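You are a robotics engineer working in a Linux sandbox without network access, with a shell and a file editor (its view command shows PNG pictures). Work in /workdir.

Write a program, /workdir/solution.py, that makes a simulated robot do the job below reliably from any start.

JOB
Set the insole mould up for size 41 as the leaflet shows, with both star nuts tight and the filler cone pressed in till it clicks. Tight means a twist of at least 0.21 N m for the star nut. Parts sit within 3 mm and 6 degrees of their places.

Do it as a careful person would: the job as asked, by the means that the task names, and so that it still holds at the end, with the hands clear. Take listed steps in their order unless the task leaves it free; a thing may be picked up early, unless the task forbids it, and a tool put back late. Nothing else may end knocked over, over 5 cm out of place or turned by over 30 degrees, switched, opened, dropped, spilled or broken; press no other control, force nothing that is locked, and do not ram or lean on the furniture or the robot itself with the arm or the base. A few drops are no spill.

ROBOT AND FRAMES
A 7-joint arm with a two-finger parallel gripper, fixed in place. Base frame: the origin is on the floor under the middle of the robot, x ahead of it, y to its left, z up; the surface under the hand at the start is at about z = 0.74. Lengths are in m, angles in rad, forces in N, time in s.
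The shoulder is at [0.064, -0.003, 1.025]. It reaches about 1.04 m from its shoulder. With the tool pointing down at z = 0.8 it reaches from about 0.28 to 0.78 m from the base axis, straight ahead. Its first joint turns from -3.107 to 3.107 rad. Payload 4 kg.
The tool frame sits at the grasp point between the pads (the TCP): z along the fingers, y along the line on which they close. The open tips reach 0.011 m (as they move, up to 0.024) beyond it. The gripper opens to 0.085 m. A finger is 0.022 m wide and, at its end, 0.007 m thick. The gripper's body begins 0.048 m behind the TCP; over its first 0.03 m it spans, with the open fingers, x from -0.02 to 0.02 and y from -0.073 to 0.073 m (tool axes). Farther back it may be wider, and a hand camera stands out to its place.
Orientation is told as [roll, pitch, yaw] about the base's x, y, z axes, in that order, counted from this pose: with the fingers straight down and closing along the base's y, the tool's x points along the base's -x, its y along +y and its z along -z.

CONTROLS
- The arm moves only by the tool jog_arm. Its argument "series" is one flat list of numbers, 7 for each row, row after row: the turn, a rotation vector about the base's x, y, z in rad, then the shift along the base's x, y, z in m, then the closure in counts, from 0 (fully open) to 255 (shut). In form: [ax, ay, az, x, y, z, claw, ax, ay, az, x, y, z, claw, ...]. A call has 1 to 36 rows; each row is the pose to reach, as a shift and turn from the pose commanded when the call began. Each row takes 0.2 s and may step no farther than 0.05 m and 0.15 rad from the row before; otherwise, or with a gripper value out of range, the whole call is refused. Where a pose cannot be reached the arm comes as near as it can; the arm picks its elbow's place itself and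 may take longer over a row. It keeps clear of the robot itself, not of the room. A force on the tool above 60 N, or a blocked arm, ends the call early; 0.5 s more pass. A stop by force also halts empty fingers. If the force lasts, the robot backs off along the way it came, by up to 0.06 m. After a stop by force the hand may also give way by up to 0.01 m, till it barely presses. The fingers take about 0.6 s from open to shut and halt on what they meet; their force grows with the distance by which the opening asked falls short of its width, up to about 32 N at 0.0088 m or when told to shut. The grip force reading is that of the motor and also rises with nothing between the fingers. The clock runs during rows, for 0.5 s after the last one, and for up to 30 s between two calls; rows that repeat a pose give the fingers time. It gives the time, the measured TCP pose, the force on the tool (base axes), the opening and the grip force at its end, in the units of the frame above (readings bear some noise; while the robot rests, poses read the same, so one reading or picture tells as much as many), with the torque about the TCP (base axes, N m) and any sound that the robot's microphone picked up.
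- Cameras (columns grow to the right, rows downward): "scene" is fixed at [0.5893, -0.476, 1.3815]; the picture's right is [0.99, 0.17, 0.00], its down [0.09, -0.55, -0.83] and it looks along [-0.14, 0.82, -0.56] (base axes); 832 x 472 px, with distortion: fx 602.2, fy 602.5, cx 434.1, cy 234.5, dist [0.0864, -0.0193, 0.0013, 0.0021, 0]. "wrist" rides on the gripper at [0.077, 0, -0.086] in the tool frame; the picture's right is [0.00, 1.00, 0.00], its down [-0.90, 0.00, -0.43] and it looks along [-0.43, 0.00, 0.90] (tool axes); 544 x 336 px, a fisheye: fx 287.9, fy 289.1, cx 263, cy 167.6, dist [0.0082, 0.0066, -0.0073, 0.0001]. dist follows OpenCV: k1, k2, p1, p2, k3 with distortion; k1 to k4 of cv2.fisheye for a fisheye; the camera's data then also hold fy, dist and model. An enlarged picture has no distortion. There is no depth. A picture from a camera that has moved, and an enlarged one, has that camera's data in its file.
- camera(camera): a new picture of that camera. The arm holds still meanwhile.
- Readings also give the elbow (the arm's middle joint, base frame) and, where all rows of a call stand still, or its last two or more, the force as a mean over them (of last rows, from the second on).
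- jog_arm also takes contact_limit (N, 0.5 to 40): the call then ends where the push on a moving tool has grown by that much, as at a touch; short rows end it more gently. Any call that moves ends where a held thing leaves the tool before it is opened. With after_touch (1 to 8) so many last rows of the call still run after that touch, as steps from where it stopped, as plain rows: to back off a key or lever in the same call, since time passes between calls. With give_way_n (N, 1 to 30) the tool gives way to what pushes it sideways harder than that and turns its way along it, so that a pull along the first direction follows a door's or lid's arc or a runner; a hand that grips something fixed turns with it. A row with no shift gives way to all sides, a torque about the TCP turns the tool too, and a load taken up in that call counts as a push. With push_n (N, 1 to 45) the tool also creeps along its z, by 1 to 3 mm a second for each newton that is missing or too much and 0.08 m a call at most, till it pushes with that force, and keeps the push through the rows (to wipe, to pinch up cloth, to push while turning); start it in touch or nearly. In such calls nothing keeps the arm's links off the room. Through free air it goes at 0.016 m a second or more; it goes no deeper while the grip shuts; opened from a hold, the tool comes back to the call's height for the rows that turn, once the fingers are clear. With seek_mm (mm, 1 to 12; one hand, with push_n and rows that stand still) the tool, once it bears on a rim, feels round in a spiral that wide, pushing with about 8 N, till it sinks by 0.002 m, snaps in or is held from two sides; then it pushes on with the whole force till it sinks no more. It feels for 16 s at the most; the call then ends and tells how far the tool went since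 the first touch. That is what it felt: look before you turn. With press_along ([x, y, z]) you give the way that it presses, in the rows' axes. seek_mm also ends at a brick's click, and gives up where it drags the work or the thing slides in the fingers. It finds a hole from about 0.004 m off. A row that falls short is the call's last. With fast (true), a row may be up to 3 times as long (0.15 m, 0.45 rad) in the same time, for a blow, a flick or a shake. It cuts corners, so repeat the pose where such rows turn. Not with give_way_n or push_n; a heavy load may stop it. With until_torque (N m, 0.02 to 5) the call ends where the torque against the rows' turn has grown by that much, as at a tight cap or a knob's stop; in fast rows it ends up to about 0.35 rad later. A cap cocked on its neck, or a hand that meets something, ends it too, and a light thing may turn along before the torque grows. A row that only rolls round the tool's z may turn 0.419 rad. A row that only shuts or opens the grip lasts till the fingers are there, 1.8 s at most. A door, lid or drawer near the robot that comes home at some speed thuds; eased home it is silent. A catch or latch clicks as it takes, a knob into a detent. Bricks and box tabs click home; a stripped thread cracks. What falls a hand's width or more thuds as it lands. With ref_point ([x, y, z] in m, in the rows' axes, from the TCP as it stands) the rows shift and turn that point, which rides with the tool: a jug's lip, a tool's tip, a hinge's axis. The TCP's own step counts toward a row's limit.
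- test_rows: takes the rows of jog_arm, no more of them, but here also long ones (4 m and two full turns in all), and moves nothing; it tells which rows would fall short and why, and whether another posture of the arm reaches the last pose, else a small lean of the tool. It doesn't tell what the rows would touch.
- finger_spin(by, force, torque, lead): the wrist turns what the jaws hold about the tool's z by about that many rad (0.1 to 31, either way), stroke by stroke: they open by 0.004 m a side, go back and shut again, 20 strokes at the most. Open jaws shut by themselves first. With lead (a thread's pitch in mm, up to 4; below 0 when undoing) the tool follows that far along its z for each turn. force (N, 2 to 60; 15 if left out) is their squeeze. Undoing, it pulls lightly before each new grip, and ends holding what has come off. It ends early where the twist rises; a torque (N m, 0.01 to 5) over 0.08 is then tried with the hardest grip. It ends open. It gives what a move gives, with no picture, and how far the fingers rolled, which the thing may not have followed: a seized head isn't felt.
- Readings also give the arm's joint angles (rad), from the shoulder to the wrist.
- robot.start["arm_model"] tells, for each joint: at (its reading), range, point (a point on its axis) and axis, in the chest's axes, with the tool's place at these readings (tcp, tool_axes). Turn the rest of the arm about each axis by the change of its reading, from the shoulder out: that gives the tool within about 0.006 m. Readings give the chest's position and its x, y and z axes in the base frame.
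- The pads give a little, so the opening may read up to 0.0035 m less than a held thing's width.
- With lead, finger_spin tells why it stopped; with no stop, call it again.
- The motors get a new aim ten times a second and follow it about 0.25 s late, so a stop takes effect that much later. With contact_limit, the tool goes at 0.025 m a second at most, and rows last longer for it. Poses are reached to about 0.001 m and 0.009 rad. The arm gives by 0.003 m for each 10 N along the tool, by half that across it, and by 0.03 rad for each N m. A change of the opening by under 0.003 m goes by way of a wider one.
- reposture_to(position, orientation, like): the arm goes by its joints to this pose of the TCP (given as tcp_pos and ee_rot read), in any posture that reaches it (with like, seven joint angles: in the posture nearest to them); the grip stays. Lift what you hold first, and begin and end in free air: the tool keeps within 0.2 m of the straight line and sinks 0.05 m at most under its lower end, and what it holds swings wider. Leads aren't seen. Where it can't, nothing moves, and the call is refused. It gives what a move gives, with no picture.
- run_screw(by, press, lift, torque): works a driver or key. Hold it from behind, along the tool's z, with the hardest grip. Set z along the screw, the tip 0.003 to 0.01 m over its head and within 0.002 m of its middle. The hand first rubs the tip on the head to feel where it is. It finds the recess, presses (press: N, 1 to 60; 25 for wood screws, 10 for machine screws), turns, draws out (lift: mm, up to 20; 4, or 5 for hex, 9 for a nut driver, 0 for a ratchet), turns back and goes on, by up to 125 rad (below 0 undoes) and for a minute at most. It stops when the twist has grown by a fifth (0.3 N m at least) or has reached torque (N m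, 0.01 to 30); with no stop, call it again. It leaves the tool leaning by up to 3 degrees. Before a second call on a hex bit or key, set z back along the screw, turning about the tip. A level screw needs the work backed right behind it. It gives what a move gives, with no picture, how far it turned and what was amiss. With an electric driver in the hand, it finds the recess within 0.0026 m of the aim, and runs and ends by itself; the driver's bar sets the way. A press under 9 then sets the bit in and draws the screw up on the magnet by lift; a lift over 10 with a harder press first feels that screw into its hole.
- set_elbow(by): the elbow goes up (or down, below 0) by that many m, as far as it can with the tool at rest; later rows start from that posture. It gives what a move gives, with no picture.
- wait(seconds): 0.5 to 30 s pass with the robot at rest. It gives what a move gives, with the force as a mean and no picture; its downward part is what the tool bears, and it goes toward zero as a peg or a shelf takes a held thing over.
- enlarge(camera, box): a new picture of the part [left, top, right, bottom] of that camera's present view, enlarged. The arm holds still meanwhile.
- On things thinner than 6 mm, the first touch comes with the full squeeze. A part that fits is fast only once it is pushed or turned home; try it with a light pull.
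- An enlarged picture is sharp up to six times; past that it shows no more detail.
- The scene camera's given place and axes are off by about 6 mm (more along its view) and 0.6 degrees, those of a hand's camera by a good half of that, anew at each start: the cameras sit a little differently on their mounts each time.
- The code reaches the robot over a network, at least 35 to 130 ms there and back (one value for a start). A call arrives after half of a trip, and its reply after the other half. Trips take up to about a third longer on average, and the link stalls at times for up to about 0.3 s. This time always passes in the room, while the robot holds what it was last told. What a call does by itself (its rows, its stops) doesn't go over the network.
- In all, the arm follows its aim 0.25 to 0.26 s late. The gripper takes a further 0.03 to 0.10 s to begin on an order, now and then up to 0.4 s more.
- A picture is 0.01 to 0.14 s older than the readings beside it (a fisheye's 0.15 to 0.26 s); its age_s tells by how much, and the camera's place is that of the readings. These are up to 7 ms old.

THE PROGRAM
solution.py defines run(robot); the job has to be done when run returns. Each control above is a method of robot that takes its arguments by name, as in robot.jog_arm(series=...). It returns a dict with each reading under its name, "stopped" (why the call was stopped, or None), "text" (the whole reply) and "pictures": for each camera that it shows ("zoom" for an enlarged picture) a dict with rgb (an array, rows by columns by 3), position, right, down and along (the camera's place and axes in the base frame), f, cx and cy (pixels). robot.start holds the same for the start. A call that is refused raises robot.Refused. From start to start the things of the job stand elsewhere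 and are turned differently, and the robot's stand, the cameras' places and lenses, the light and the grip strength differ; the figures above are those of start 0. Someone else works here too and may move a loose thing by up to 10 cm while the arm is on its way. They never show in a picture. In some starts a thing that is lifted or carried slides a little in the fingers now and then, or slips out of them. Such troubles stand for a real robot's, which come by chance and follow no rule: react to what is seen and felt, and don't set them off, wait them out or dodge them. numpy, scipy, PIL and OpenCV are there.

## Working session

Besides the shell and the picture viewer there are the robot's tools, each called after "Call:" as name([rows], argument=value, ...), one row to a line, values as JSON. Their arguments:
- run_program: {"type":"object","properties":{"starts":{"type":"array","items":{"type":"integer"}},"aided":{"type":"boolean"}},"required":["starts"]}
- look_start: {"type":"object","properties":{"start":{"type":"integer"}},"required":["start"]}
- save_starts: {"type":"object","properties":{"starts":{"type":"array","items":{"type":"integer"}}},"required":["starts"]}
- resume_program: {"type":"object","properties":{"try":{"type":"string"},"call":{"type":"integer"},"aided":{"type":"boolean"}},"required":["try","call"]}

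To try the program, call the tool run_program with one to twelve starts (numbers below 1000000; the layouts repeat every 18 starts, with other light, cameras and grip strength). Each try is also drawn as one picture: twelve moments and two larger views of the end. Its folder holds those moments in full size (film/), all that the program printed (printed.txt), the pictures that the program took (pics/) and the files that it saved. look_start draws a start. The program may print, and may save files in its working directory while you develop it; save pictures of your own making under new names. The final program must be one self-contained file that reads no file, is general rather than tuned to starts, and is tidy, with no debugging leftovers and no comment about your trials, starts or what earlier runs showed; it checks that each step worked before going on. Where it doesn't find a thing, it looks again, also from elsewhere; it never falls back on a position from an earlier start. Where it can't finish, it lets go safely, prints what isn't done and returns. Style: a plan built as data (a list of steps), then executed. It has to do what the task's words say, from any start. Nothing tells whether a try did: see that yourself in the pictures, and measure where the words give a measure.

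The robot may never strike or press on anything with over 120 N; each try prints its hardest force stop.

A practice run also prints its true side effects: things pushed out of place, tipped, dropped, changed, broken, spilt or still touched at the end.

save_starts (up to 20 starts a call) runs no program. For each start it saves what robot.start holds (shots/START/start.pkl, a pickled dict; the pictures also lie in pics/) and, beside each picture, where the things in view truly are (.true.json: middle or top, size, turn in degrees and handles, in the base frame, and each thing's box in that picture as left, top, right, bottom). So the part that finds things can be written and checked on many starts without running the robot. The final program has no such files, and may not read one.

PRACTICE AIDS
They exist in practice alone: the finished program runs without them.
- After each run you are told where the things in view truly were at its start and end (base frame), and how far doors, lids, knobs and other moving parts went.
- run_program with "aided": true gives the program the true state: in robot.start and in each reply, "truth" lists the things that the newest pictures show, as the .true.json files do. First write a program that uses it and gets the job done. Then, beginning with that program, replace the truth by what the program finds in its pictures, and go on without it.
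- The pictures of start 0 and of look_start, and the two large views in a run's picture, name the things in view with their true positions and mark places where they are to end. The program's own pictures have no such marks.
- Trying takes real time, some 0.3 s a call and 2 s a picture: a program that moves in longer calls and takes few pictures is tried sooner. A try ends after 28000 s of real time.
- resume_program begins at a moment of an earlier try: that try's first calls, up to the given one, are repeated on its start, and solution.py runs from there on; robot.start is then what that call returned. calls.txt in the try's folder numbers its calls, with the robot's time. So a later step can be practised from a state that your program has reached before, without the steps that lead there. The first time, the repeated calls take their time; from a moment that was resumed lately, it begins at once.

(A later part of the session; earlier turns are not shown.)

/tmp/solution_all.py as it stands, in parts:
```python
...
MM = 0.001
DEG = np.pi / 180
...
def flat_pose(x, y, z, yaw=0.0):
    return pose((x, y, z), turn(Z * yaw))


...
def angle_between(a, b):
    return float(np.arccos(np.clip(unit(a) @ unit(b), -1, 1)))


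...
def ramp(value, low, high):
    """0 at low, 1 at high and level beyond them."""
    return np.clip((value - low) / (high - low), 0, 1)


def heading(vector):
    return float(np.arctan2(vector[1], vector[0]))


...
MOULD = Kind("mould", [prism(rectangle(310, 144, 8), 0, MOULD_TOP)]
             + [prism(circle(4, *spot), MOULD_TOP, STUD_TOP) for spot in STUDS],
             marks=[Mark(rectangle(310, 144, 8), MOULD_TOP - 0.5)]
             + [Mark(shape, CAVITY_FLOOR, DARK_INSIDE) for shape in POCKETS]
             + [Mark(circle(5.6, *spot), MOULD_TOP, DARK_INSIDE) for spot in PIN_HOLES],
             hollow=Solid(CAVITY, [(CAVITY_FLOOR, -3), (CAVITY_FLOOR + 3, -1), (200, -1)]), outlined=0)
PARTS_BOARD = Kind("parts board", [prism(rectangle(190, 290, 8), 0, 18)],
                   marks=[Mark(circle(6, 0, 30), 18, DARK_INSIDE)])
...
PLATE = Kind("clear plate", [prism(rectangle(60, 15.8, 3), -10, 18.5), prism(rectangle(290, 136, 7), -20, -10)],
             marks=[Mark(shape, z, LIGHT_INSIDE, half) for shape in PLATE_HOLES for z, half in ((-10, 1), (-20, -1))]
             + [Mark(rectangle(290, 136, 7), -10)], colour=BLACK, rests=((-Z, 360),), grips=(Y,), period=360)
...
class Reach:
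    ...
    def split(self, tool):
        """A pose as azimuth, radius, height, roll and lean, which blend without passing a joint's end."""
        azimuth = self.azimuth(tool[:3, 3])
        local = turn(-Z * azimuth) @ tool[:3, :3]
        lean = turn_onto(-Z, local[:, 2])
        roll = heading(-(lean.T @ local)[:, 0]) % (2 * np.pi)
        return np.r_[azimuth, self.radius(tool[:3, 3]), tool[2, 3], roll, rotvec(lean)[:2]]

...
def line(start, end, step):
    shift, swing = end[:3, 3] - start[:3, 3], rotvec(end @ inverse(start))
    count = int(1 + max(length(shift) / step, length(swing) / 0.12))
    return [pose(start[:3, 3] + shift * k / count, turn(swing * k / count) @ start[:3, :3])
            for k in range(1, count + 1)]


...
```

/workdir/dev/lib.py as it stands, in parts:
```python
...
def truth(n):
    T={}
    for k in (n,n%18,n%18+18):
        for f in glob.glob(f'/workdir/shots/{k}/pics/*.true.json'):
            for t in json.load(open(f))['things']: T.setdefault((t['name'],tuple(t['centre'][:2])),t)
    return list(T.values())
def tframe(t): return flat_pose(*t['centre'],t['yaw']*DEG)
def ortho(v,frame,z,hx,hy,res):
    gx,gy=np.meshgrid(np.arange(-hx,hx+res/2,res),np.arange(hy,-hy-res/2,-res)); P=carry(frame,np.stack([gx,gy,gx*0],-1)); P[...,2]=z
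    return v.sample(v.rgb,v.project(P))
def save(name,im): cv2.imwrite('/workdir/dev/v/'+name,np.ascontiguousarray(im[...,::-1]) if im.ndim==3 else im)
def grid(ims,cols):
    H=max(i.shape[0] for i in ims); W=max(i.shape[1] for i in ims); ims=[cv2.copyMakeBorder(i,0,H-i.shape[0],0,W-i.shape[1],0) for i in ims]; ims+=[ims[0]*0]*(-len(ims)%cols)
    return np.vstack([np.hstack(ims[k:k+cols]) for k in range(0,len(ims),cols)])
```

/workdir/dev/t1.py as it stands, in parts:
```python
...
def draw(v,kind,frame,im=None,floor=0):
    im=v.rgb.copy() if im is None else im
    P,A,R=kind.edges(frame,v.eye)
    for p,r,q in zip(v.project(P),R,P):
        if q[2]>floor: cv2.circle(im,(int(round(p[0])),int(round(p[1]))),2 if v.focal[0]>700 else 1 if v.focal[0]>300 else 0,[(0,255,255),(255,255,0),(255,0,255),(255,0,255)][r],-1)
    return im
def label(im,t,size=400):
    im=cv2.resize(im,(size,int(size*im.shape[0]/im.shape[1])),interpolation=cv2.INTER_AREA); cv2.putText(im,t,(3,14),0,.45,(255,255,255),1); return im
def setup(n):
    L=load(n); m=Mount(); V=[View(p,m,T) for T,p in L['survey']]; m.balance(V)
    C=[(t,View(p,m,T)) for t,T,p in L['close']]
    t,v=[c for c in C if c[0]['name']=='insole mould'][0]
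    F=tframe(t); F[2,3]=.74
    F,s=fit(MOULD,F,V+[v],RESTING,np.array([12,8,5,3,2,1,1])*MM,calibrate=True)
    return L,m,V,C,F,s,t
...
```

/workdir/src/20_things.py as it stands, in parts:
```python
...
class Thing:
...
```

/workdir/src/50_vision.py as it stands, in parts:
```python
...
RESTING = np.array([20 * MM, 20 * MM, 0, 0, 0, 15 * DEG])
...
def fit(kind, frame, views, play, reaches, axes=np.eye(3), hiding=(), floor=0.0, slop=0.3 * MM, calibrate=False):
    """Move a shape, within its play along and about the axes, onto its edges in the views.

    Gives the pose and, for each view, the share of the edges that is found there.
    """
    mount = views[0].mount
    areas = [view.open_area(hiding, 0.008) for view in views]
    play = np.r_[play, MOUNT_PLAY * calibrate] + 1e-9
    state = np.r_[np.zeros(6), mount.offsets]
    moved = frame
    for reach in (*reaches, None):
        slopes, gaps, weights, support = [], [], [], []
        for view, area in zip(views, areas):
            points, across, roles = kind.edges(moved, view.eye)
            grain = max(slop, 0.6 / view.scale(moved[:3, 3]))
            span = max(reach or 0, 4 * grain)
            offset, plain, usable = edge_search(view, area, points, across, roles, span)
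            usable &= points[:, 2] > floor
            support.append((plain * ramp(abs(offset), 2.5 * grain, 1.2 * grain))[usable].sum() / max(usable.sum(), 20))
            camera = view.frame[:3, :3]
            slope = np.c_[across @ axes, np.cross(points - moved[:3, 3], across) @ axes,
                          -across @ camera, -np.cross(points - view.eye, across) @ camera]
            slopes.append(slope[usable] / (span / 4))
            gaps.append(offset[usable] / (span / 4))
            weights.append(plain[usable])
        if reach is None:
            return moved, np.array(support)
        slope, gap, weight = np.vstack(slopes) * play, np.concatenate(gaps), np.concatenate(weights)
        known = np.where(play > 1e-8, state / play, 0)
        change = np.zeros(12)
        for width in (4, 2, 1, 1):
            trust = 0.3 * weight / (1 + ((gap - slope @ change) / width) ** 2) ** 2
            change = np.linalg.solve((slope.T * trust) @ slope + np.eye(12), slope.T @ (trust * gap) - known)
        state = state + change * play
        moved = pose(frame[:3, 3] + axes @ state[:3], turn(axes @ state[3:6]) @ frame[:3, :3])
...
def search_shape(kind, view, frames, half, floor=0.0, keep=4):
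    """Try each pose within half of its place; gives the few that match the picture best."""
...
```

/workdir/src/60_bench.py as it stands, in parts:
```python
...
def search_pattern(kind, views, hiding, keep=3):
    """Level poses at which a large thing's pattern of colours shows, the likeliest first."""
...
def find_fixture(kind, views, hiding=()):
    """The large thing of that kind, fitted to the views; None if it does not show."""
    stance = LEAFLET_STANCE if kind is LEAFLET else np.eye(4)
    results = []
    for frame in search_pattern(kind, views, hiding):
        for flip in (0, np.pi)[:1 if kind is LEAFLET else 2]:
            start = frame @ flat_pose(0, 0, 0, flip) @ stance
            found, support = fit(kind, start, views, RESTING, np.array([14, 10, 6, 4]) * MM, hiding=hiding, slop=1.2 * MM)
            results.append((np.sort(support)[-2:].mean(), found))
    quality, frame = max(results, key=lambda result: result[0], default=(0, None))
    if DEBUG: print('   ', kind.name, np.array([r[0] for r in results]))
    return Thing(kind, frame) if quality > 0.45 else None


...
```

```bash
cd /workdir; python3 - <<'E'
s=open('/workdir/src/50_vision.py').read()
s=s.replace("    Gives the pose and, for each view, the share of the edges that is found there.","    Gives the pose and the share of the edges that is found there.")
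s=s.replace("support.append((plain * ramp(abs(offset), 2.5 * grain, 1.2 * grain))[usable].sum() / max(usable.sum(), 20))","support.extend((plain * ramp(abs(offset), 2.5 * grain, 1.2 * grain))[usable])")
s=s.replace("return moved, np.array(support)","return moved, float(sum(support) / max(len(support), 20))")
open('/workdir/src/50_vision.py','w').write(s)
s=open('/workdir/src/60_bench.py').read()
s=s.replace("np.sort(support)[-2:].mean()","support")
open('/workdir/src/60_bench.py','w').write(s)
s=open('/workdir/dev/t3.py').read()
s=s.replace("s[0]","s"); open('/workdir/dev/t3.py','w').write(s)
E
python3 dev/t4.py 20 27 31 28 19 | cut -c1-100; cat > dev/t5.py <<'E'
exec(open('/workdir/dev/t2.py').read().split("if __name__")[0])
ims=[]
for n in (19,22,27,34):
    L,m,V,C,F,s,t=setup(n); t=[t for t in truth(n) if 'parts board' in t['name']][0]; G=tframe(t); G[2,3]=.74
    G,s=fit(PARTS_BOARD,G,V,RESTING,np.array([8,5,3,2])*MM); print(s); im=ortho(V[0],G@flat_pose(0,0,0,np.pi/2),.758,.16,.1,.0008)
    for x in range(-100,101,50): cv2.line(im,(200+x*5//4,0),(200+x*5//4,250),(255,0,0),1)
    for y in range(-50,51,50): cv2.line(im,(0,125-y*5//4),(400,125-y*5//4),(255,0,0),1)
    ims.append(im)
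for n in LOGS:
    L,m,V,C,F,s,t=setup(n); t,v=[c for c in C if 'plate' in c[0]['name']][0]; t0=time.time()
    G0=search_pattern(PLATE,V,[Thing(MOULD,F)],1)[0]; res=[]
    for flip in (0,180):
        fr=[flat_pose(*G0[:2,3],.783,heading(G0[:,0])+(flip+d)*DEG) for d in range(-16,17,2)]
        G=search_shape(PLATE,v,fr,.02,keep=1)[0]
        G,s=fit(PLATE,G,[v],RESTING+[0,0,.008,.04,.04,0],np.array([4,3,2,1.5,1])*MM); res.append((s,G))
    s,G=max(res,key=lambda r:r[0]); txt=f"{n} {res[0][0]:.2f} {res[1][0]:.2f} t{angle_between(G[:3,2],Z)/DEG:.1f}/{t['tilt']} y{(heading(G[:,0])/DEG-t['yaw']+180)%360-180:.1f} {np.round((G[:3,3]-t['centre'])*1e3)}"
    ims.append(label(draw(v,PLATE,G),txt))
save('a.png',grid(ims,4))
E
python3 dev/t5.py
```

```text
    leaflet [0.93 0.43 0.45]
    mould [0.82 0.39 0.14 0.12 0.57 0.57]
    parts board [0.77 0.81 0.59 0.6  0.36 0.36]
    lid board [0.45 0.85 0.29 0.29 0.26 0.29]
19 leafl 1/1 | mould 3/-1 | parts 3/0 | lid b 3/-0 | plate 11/-178,359/62 | heel 1.0@10 | arch 1.0@8
    leaflet [0.76 0.65 0.53]
    mould [0.87 0.33 0.09 0.13 0.15 0.18]
    parts board [0.68 0.65 0.4  0.41 0.39 0.39]
    lid board [0.36 0.83 0.28 0.32 0.21 0.24]
31 leafl ? | mould 4/-0 | parts 6/180 | lid b 4/0 | plate 7/3,629/39 | heel 1.0@7 | arch 1.0@4 | plu
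    leaflet [0.83 0.45 0.51]
    mould [0.9  0.36 0.36 0.28 0.13 0.12]
    parts board [0.69 0.72 0.52 0.55 0.46 0.41]
    lid board [0.42 0.87 0.33 0.25 0.32 0.31]
20 leafl ? | mould 3/0 | parts ? | lid b 2/0 | plate 8/3,828/3 | heel 1.0@5 | arch 1.0@6 | plug 0.9@
    leaflet [0.86 0.51 0.35]
    mould [0.98 0.39 0.34 0.27 0.15 0.13]
    parts board [0.86 0.88 0.45 0.46 0.38 0.4 ]
    lid board [0.51 0.87 0.25 0.25 0.18 0.18]
27 leafl ? | mould 2/0 | parts 1/0 | lid b ? | plate 5/0,734/66 | heel 1.0@2,0.2@729 | arch 1.0@4 | 
    leaflet [0.73 0.44 0.29]
    mould [0.88 0.34 0.12 0.14 0.26 0.13]
    parts board [0.76 0.76 0.5  0.47 0.42 0.41]
    lid board [0.31 0.79 0.26 0.24 0.3  0.34]
28 leafl ? | mould 6/1 | parts 7/-0 | lid b 7/-1 | plate 7/13,362/-77 | heel 1.0@7 | arch 1.0@4 | plTraceback (most recent call last):
  File "/workdir/dev/t5.py", line 1, in <module>
    exec(open('/workdir/dev/t2.py').read().split("if __name__")[0])
    ~~~~^^^^^^^^^^^^^^^^^^^^^^^^^^^^^^^^^^^^^^^^^^^^^^^^^^^^^^^^^^^
  File "<string>", line 1
    exec(open('/workdir/dev/t1.py').read().split("
                                                 ^
SyntaxError: unterminated string literal (detected at line 1)
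```

View /workdir/dev/v/a.png

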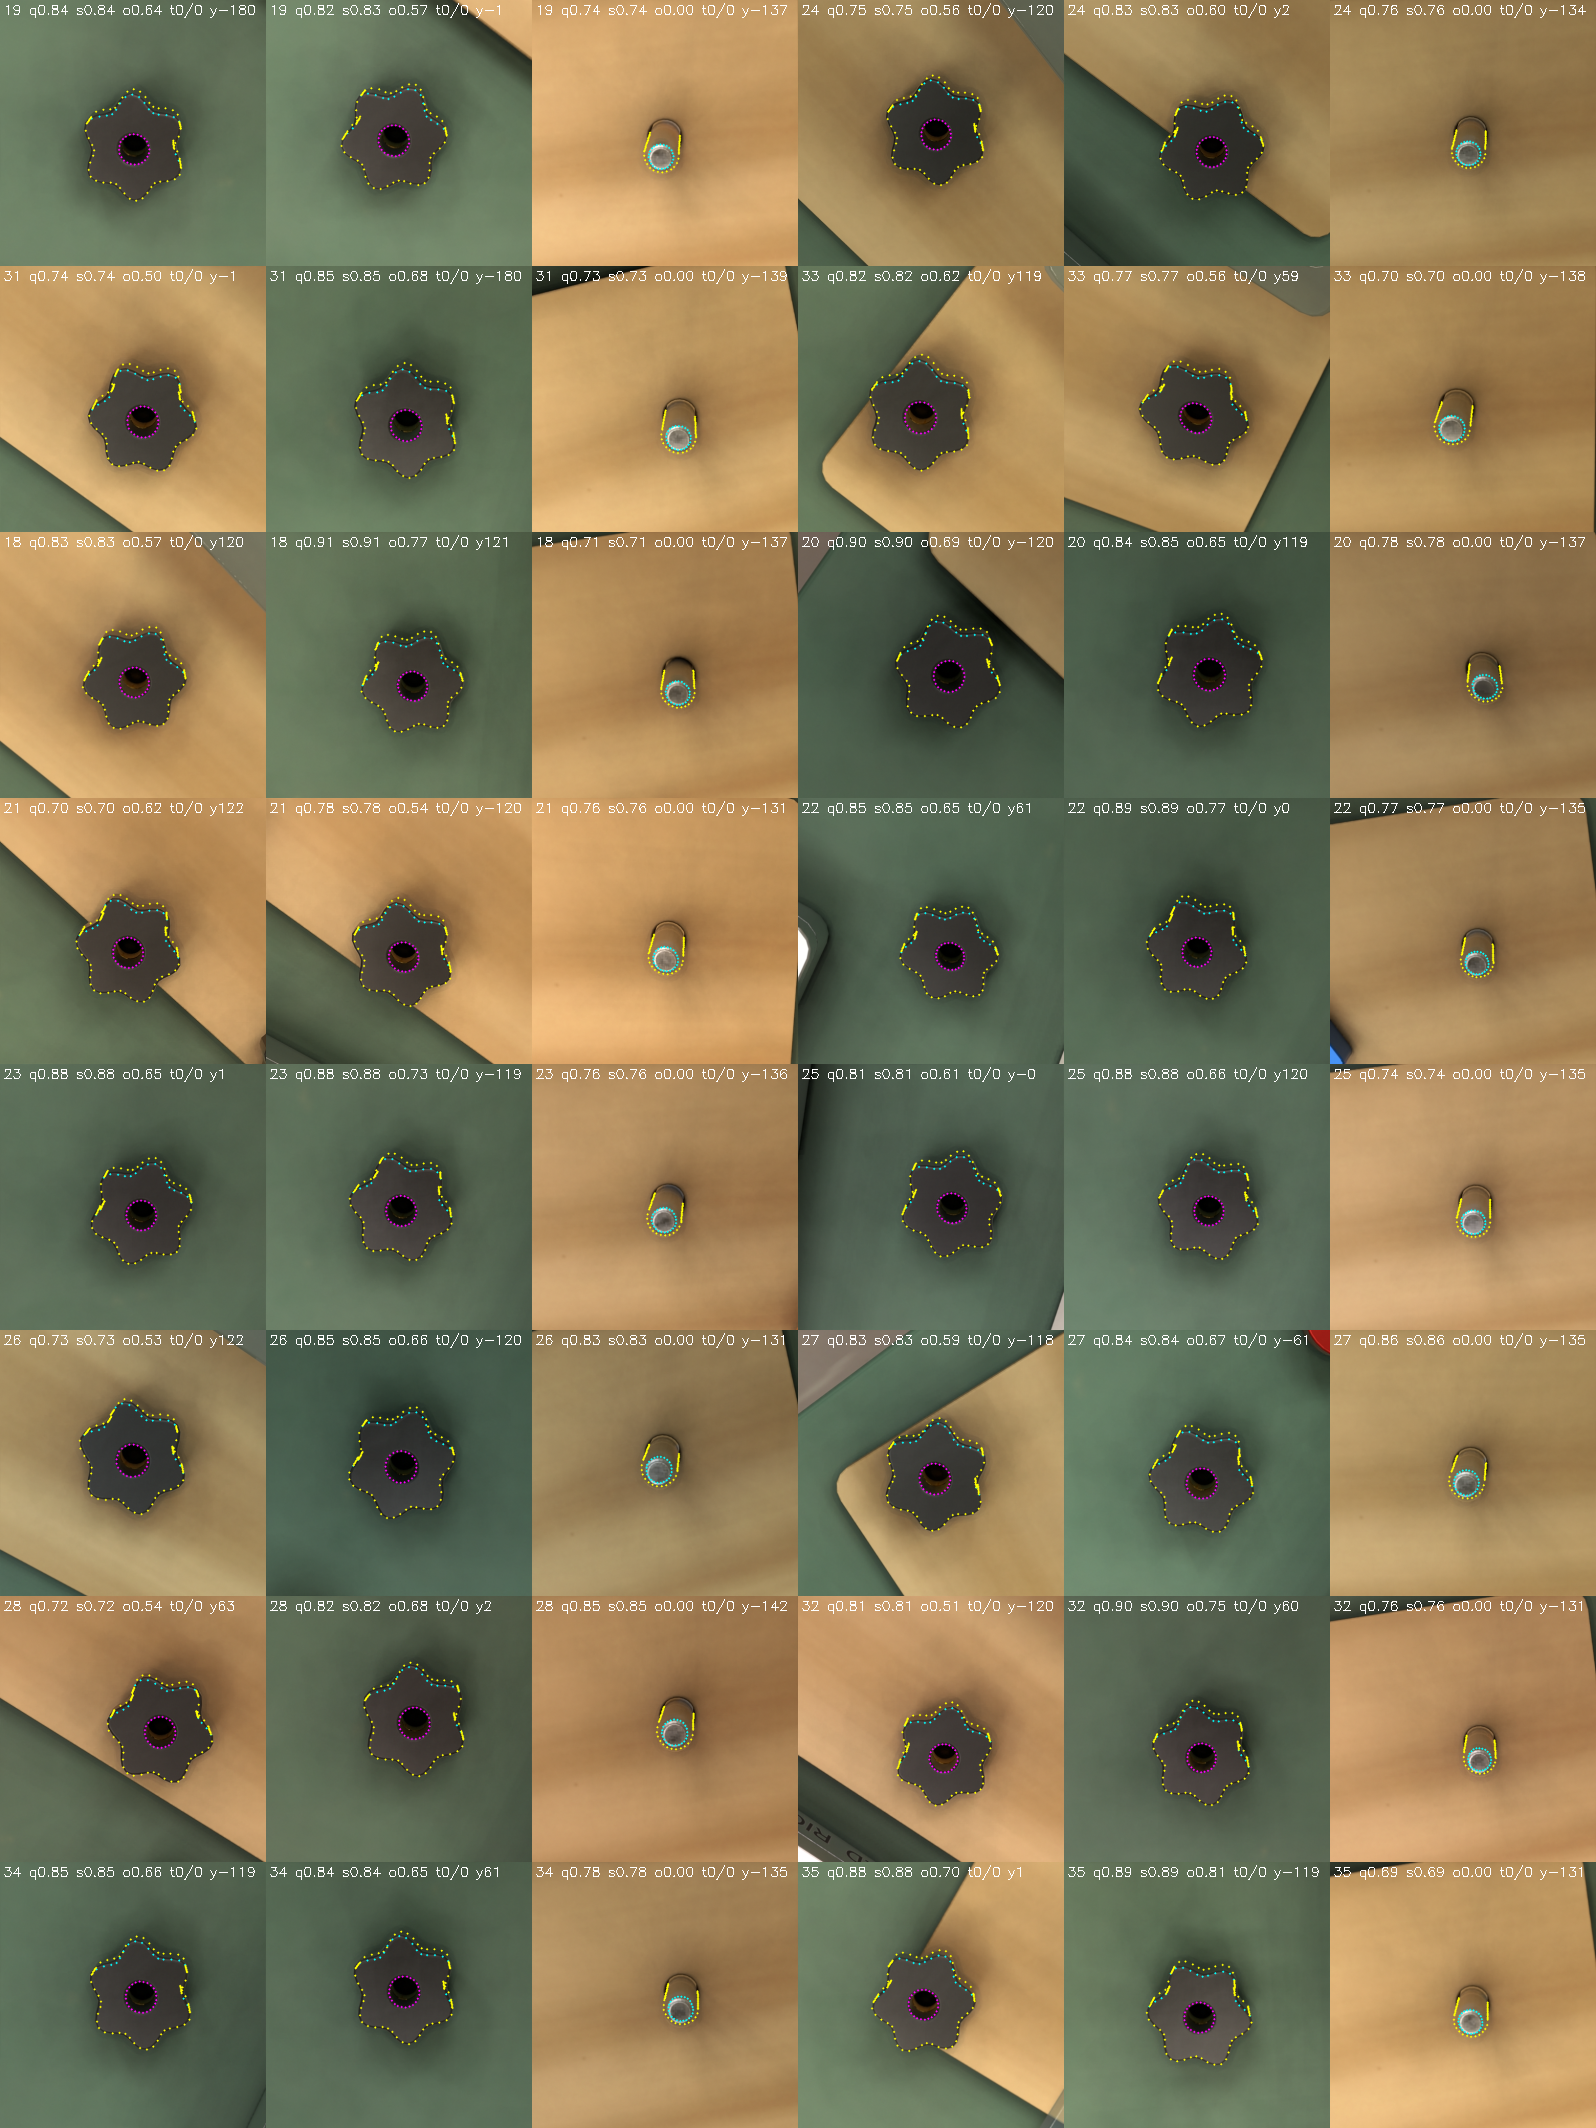

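```bash
cd /workdir; ls; ls runs | tail -30; wc -l src/*.py dev/*.py; cat src/10_geometry.py src/20_things.py
```

```text
dev
pics
runs
shots
solution.py
src
start0
004_start16
005_start16
006_start12
007_start0
008_start0
008_start3
009_start19
009_start21
009_start24
010_start24
012_start19
012_start24
012_start31
012_start33
013_start18
013_start20
013_start21
013_start22
013_start23
013_start25
013_start26
013_start27
013_start28
013_start32
013_start34
013_start35
014_start9
015_start9
016_start9
017_start9
  155 src/10_geometry.py
  228 src/20_things.py
  197 src/30_arm.py
  170 src/40_camera.py
  112 src/50_vision.py
   71 src/60_bench.py
   12 dev/b1.py
   36 dev/b2.py
   43 dev/b3.py
   41 dev/b4.py
   44 dev/b5.py
   70 dev/base.py
   16 dev/e1.py
   13 dev/e2.py
   16 dev/e3.py
   16 dev/e4.py
   23 dev/e5.py
   15 dev/e6.py
   32 dev/e7.py
   12 dev/e8.py
   11 dev/g1.py
   43 dev/geo.py
   22 dev/lib.py
   35 dev/m0.py
   15 dev/m1.py
   19 dev/m2.py
   14 dev/m3.py
   19 dev/m4.py
   15 dev/mont.py
   20 dev/t1.py
   23 dev/t2.py
   18 dev/t3.py
   21 dev/t4.py
   18 dev/t5.py
   12 dev/tab.py
   11 dev/tab2.py
    6 dev/v1.py
    5 dev/v2.py
   10 dev/v3.py
   21 dev/v4.py
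   27 dev/v5.py
   12 dev/v6.py
 1719 total
"""Set the insole mould up for size 41, in the order of the leaflet.

The hand camera surveys the bench and is calibrated on the mould. Each part is
then found, gripped, measured in the fingers, put in by feel and checked.
Lengths are in m, angles in rad; poses are 4 x 4 matrices in the base frame.
"""
import itertools
import re
from dataclasses import dataclass, field
from functools import cached_property, lru_cache

import cv2
import numpy as np
from scipy import ndimage
from scipy.spatial.transform import Rotation

MM = 0.001
DEG = np.pi / 180
BENCH_Z = 0.74
X, Y, Z = np.eye(3)


class Setback(Exception):
    """A step went wrong in a way that a new attempt may put right."""


class GiveUp(Exception):
    """A step cannot be finished."""


# ---------------------------------------------------------------- geometry

def turn(vector):
    return cv2.Rodrigues(np.array(vector, float))[0]


def rotvec(matrix):
    return Rotation.from_matrix(matrix[:3, :3]).as_rotvec()


def pose(position=(0, 0, 0), rotation=None):
    result = np.eye(4)
    result[:3, 3] = position
    if rotation is not None:
        result[:3, :3] = rotation
    return result


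def flat_pose(x, y, z, yaw=0.0):
    return pose((x, y, z), turn(Z * yaw))


def inverse(frame):
    return pose(-frame[:3, 3] @ frame[:3, :3], frame[:3, :3].T)


def carry(frame, points):
    return np.asarray(points) @ frame[:3, :3].T + frame[:3, 3]


def shifted(frame, shift):
    return pose(frame[:3, 3] + shift, frame[:3, :3])


def unit(vector):
    return vector / (np.linalg.norm(vector, axis=-1, keepdims=True) + 1e-12)


def length(vector):
    return float(np.linalg.norm(vector))


def angle_between(a, b):
    return float(np.arccos(np.clip(unit(a) @ unit(b), -1, 1)))


def cross(a, b):
    return np.array([a[1] * b[2] - a[2] * b[1], a[2] * b[0] - a[0] * b[2], a[0] * b[1] - a[1] * b[0]])


def angle_about(a, b, axis):
    """The signed angle from a to b, both square to the axis."""
    return float(np.arctan2(cross(a, b) @ axis, a @ b))


def turn_onto(a, b):
    """The shortest rotation that takes direction a to direction b."""
    axis = cross(a, b)
    return turn((unit(axis) if length(axis) > 1e-9 else Y) * angle_between(a, b))


def ramp(value, low, high):
    """0 at low, 1 at high and level beyond them."""
    return np.clip((value - low) / (high - low), 0, 1)


def heading(vector):
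    return float(np.arctan2(vector[1], vector[0]))


def level(angle):
    return np.array([np.cos(angle), np.sin(angle), 0.0])


def outline(corners, radius, step=2 * MM):
    """Points and outward normals round a point, a convex quadrangle or a fine polygon, grown by radius."""
    corners = np.array(corners, float)
    if len(corners) == 1:
        count = max(24, 12 * round(np.pi * radius / step / 6))
        angles = np.arange(count) * 2 * np.pi / count
        normals = np.c_[np.cos(angles), np.sin(angles)]
        return corners + radius * normals, normals
    if len(corners) > 4:
        normals = unit(np.roll(corners, -1, 0) - np.roll(corners, 1, 0))[:, ::-1] * (1, -1)
        return corners + radius * normals, normals
    points, normals = [], []
    for a, b, c in zip(corners, np.roll(corners, -1, 0), np.roll(corners, -2, 0)):
        first, second = heading(b - a) - np.pi / 2, heading(c - b) - np.pi / 2
        count = max(1, round(length(b - a) / step))
        for share in (np.arange(count) + 0.5) / count:
            normals.append(level(first)[:2])
            points.append(a + (b - a) * share + radius * normals[-1])
        sweep = (second - first) % (2 * np.pi)
        count = max(2, round(sweep * radius / step))
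        for share in (np.arange(count) + 0.5) / count:
            normals.append(level(first + sweep * share)[:2])
            points.append(b + radius * normals[-1])
    return np.array(points), np.array(normals)


def rectangle(long, wide, radius, x=0.0, y=0.0):
    """Corners and radius of a rounded rectangle, as outline takes them."""
    a, b = long / 2 - radius, wide / 2 - radius
    return [(x - a, y - b), (x + a, y - b), (x + a, y + b), (x - a, y + b)], radius


def circle(radius, x=0.0, y=0.0):
    return [(x, y)], radius


def at_height(points, z):
    return np.c_[points, np.full(len(points), z)]


def depth_inside(points, polygon):
    """Distance of points from the edge of a polygon, above 0 inside it."""
    edges = np.roll(polygon, -1, 0) - polygon
    offsets = points[:, None] - polygon
    along = np.clip((offsets * edges).sum(2) / (edges ** 2).sum(1), 0, 1)
    distance = np.linalg.norm(offsets - along[..., None] * edges, axis=2).min(1)
    share = offsets[..., 1] / (edges[:, 1] + 1e-12)
    crossings = ((share >= 0) & (share < 1) & (offsets[..., 0] < share * edges[:, 0])).sum(1)
    return np.where(crossings % 2 == 1, distance, -distance)


# ---------------------------------------------------------------- shapes

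CREASE, BORDER, DARK_INSIDE, LIGHT_INSIDE = range(4)


class Solid:
    """A plan outline swept along z. In mm: its corners, and pairs of z and the outline's growth there."""

    def __init__(self, corners, profile):
        self.corners, self.profile = np.array(corners, float) * MM, np.array(profile, float) * MM
        widest = self.profile[:, 1].max()
        self.step = max(2 * MM, length(np.ptp(self.corners, axis=0)) / 40)
        rim, normals = outline(self.corners, widest, self.step)
        self.rings = np.array([at_height(rim + (grow - widest) * normals, z) for z, grow in self.profile])
        self.outward = at_height(normals, 0)
        self.sides = np.array([unit(at_height(normals * rise, -flare)) for rise, flare in np.diff(self.profile, axis=0)])

    def between(self, low, high, span):
        count = max(1, round(span / self.step))
        return [low + (high - low) * (k + 0.5) / count for k in range(count)]

    @cached_property
    def skin(self):
        bands = [self.between(low, high, length(high[0] - low[0])) for low, high in zip(self.rings, self.rings[1:])]
        return np.vstack([*self.rings, *itertools.chain(*bands)])

    def distance(self, points):
        if len(self.corners) == 1:
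            plan = np.hypot(*(points[:, :2] - self.corners[0]).T)
        else:
            plan = -depth_inside(points[:, :2], self.corners)
        z = points[:, 2]
        side = plan - np.interp(z, *self.profile.T)
        cap = np.maximum(self.profile[0, 0] - z, z - self.profile[-1, 0])
        return np.hypot(np.maximum(side, 0), np.maximum(cap, 0)) + np.minimum(np.maximum(side, cap), 0)

    def edges(self, eye):
        """The edges that face the eye, in runs of points, tangents, outward directions and a role."""
        caps = np.tile(Z, (len(self.outward), 1))
        faces = np.array([-caps, *self.sides, caps])
        seen = (faces * (eye - self.rings[[0, *range(len(self.rings))]])).sum(2) > 0
        along = np.cross(Z, self.outward)
        for k, ring in enumerate(self.rings):
            border = seen[k] != seen[k + 1]
            yield ring[border], along[border], (faces[k] + faces[k + 1])[border], BORDER
            if k in (0, len(self.rings) - 1):
                crease = seen[k] & seen[k + 1]
                yield ring[crease], along[crease], self.outward[crease], CREASE
        for low, high, side, facing in zip(self.rings, self.rings[1:], self.sides, seen[1:]):
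            for k in np.flatnonzero(facing != np.roll(facing, -1)):
                pair = [k, (k + 1) % len(facing)]
                k = pair[np.abs((side[pair] * unit(eye - low[pair])).sum(1)).argmin()]
                points = np.array(self.between(low[k], high[k], length(cross(high[k] - low[k], unit(eye - low[k])))))
                yield points, np.tile(high[k] - low[k], (len(points), 1)), np.tile(side[k], (len(points), 1)), BORDER


def prism(shape, low, high):
    corners, radius = shape
    return Solid(corners, [(low, radius), (high, radius)])


class Mark:
    """A flat outline seen from above, in mm. With half, only its near (1) or far (-1) half shows."""

    def __init__(self, shape, z, role=CREASE, half=0):
        corners, radius = np.array(shape[0], float) * MM, shape[1] * MM
        points, normals = outline(corners, radius, max(2 * MM, length(np.ptp(corners, axis=0)) / 40))
        self.points, self.outward = at_height(points, z * MM), at_height(normals, 0)
        self.role, self.half = role, half

    def edges(self, eye):
        sight = unit(eye - self.points)
        shown = (sight[:, 2] > 0.3) & (self.half * (sight * self.outward).sum(1) >= -0.03)
        yield self.points[shown], np.cross(Z, self.outward[shown]), self.outward[shown], self.role


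@dataclass(eq=False)
class Kind:
    """What one sort of thing is like; the fields from colour on are for loose parts."""
    name: str
    solids: list
    marks: list = field(default_factory=list)
    hollow: Solid = None
    outlined: int = 1  # how many of the solids show their edges, besides the marks
    colour: object = None
    rests: tuple = ()  # ways to lie: what points down, and after how many degrees it looks alike
    grips: tuple = ()  # lines along which the fingers may close on the first solid
    period: float = 0  # degrees after which it fits its seat again; 0 for any turn
    two_sided: bool = False

    @cached_property
    def skin(self):
        return np.vstack([solid.skin for solid in self.solids])

    @cached_property
    def radius(self):
        return np.linalg.norm(self.skin, axis=1).max()

    def height(self, rotation):
        """How far the origin is above the lowest point."""
        return -(self.skin @ rotation[2, :3]).min()

    def distance(self, points):
        distance = np.min([solid.distance(points) for solid in self.solids], axis=0)
        return np.maximum(distance, -self.hollow.distance(points)) if self.hollow else distance

    def edges(self, frame, eye):
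        """Points on the visible edges, unit steps across them as the eye sees it, and their roles."""
        local = carry(inverse(frame), eye)
        runs = [run for piece in self.solids[:self.outlined] for run in piece.edges(local)]
        runs += [run for mark in self.marks for run in mark.edges(local)]
        points, along, outward = (np.vstack([run[k] for run in runs]) for k in range(3))
        roles = np.concatenate([np.full(len(run[0]), run[3]) for run in runs])
        sight = unit(local - points)
        across = unit(np.cross(along, sight))
        across *= np.sign((across * outward).sum(1, keepdims=True) + 1e-9)
        rays = (points[:, None] + sight[:, None] * np.array([4, 9, 15, 22, 30, 40])[:, None] * MM).reshape(-1, 3)
        shown = np.ones(len(points), bool)
        for solid in self.solids[:self.outlined]:
            shown &= solid.distance(rays).reshape(len(points), -1).min(1) > -0.8 * MM
        return carry(frame, points[shown]), across[shown] @ frame[:3, :3].T, roles[shown]


@dataclass(eq=False)
class Thing:
    kind: Kind
    frame: np.ndarray
    seat: np.ndarray = None  # its pose in the mould, once it is there

    @property
    def position(self):
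        return self.frame[:3, 3]

    @property
    def skin(self):
        return carry(self.frame, self.kind.skin)

    def distance(self, points):
        return self.kind.distance(carry(inverse(self.frame), points))


# ---------------------------------------------------------------- colours

def vivid(hue, spread, least):
    """A test for a colour: hue and spread in degrees, and the least saturation."""
    def likeness(tones):
        along = tones[..., 0] * np.cos(hue * DEG) + tones[..., 1] * np.sin(hue * DEG)
        aside = np.abs(tones[..., 1] * np.cos(hue * DEG) - tones[..., 0] * np.sin(hue * DEG))
        return ramp(along, 0.7 * least, 1.2 * least) * ramp(np.arctan2(aside, along), 1.3 * spread * DEG, 0.7 * spread * DEG)
    return likeness


def neutral(darkest, lightest):
    """A test for grey between two brightnesses, counted from the bench's."""
    def likeness(tones):
        return (ramp(np.hypot(tones[..., 0], tones[..., 1]), 0.17, 0.08)
                * ramp(tones[..., 2], darkest - 0.1, darkest + 0.1) * ramp(tones[..., 2], lightest + 0.1, lightest - 0.1))
    return likeness


BENCH_CAST = (-0.205, -0.16)
BENCH_GREEN = vivid(-142, 30, 0.13)
WOOD = vivid(-60, 16, 0.2)
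PALE = neutral(0.1, 9)
DARK_GREY = neutral(-9, -0.02)
BLACK = neutral(-9, -0.22)


def not_green(tones):
    return ramp(tones[..., 0], -0.15, -0.07)


# ---------------------------------------------------------------- the mould and its parts (mm)

POCKET_FLOOR, CAVITY_FLOOR, MOULD_TOP, PLATE_TOP, STUD_TOP = 14, 19, 29, 39, 54
STUDS = [(0, -57), (0, 57)]
PIN_HOLES = [(-132, -50), (132, -50)]
FILLER_HOLE = (82, -3)
HEEL_AT, ARCH_AT, PLUG_AT, BALL_AT, TOE_AT = (-96, 0), (-40, -3.6), (14, -3), (59, 1), (104, 7)
ARCH_CORNERS = np.array([(-18, -7.35), (18, -7.35), (10.9, 7.35), (-10.9, 7.35)])
CAVITY = [(-131, 0), (-127, -13), (-120, -22), (-108, -29), (-88, -32), (-25, -37), (30, -43.5), (60, -43.5),
          (85, -38), (105, -28), (120, -15), (131, 10), (119, 33), (103, 41), (85, 45), (56, 46), (12, 32),
          (-26, 27), (-88, 32), (-108, 29), (-121, 21)]
POCKETS = [circle(14.5, *HEEL_AT), (ARCH_CORNERS + ARCH_AT, 3.65), rectangle(27, 19, 2.5, *PLUG_AT),
           rectangle(21, 37, 9, *BALL_AT), circle(9, *TOE_AT)]
PLATE_HOLES = ([circle(5.1, *spot) for spot in STUDS] + [circle(5.5, *spot) for spot in PIN_HOLES]
               + [circle(6.1, *FILLER_HOLE)])
STAR = [(14.1 + 1.9 * np.cos(6 * angle)) * level(angle)[:2] for angle in np.arange(0, 360, 7.5) * DEG]
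ROUND = tuple(level(angle * DEG) for angle in range(0, 180, 15))

MOULD = Kind("mould", [prism(rectangle(310, 144, 8), 0, MOULD_TOP)]
             + [prism(circle(4, *spot), MOULD_TOP, STUD_TOP) for spot in STUDS],
             marks=[Mark(rectangle(310, 144, 8), MOULD_TOP - 0.5)]
             + [Mark(shape, CAVITY_FLOOR, DARK_INSIDE) for shape in POCKETS]
             + [Mark(circle(5.6, *spot), MOULD_TOP, DARK_INSIDE) for spot in PIN_HOLES],
             hollow=Solid(CAVITY, [(CAVITY_FLOOR, -3), (CAVITY_FLOOR + 3, -1), (200, -1)]), outlined=0)
PARTS_BOARD = Kind("parts board", [prism(rectangle(190, 290, 8), 0, 18)],
                   marks=[Mark(circle(6, 0, 30), 18, DARK_INSIDE)])
LID_BOARD = Kind("lid board", [prism(rectangle(240, 310, 8), 0, 9)]
                 + [prism(rectangle(90, 12, 1, -42, y), 9, 23) for y in (-112, 112)],
                 marks=[Mark(rectangle(90, 12, 1, -42, y), 23) for y in (-112, 112)])
LEAFLET = Kind("leaflet", [prism(rectangle(420, 300, 1), -4, 0)])
LEAFLET_STANCE = pose((0, 0, 0), turn(X * 62 * DEG)) @ pose((0, 150 * MM, 0))

HEEL = Kind("heel core", [prism(circle(14), -7, 7)], colour=vivid(-5, 20, 0.5),
            rests=((-Z, 0), (X, 180)), grips=(*ROUND, Z), two_sided=True)
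ARCH = Kind("arch core", [prism((ARCH_CORNERS, 3.15), -7, 7)], colour=vivid(140, 22, 0.35),
            rests=((-Z, 360), (-Y, 180), (Y, 180)), grips=(Y, Z), period=360, two_sided=True)
PLUG = Kind("size plug 41", [prism(rectangle(26, 18, 2), -7, 7)], colour=vivid(-82, 14, 0.3),
            rests=((-Z, 180), (Y, 180), (X, 180)), grips=(X, Y, Z), period=360)
SPARE_PLUG = Kind("size plug 43", PLUG.solids)
BALL = Kind("ball core", [prism(rectangle(20, 36, 8.5), -7, 7)], colour=vivid(-150, 18, 0.55),
            rests=((-Z, 180), (X, 180)), grips=(X, Y, Z), period=180, two_sided=True)
TOE = Kind("toe core", [prism(circle(8.5), -7, 7)], colour=vivid(54, 22, 0.45),
           rests=((-Z, 0), (X, 180)), grips=(*ROUND, Z), two_sided=True)
PIN = Kind("guide pin", [Solid([(0, 0)], [(-22.5, 3.5), (-20, 5), (20, 5), (22.5, 3.5)])],
           rests=((-Z, 0), (X, 180)), grips=ROUND, two_sided=True)
PLATE = Kind("clear plate", [prism(rectangle(60, 15.8, 3), -10, 18.5), prism(rectangle(290, 136, 7), -20, -10)],
             marks=[Mark(shape, z, LIGHT_INSIDE, half) for shape in PLATE_HOLES for z, half in ((-10, 1), (-20, -1))]
             + [Mark(rectangle(290, 136, 7), -10)], colour=BLACK, rests=((-Z, 360),), grips=(Y,), period=360)
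NUT = Kind("star nut", [prism((STAR, 0), -4.5, 9.5), prism(circle(8), -9.5, -4.5)],
           marks=[Mark(circle(4.6), 9.5, DARK_INSIDE)], outlined=2, colour=DARK_GREY,
           rests=((-Z, 60), (Z, 60), (Y, 360)), grips=(*(level(angle * DEG) for angle in (30, 90, 150)),))
CONE = Kind("filler cone", [Solid([(0, 0)], [(-24.5, 5.9), (-15.6, 5.9), (-15.5, 11), (-1.5, 11), (14.5, 19.9), (24.5, 19.9)])],
            marks=[Mark(circle(17.9), 24.5)], colour=vivid(-52, 16, 0.62),
            rests=((-Z, 0), (Z, 0), (unit(np.array([0.966, 0, -0.26])), 360)), grips=ROUND)
```

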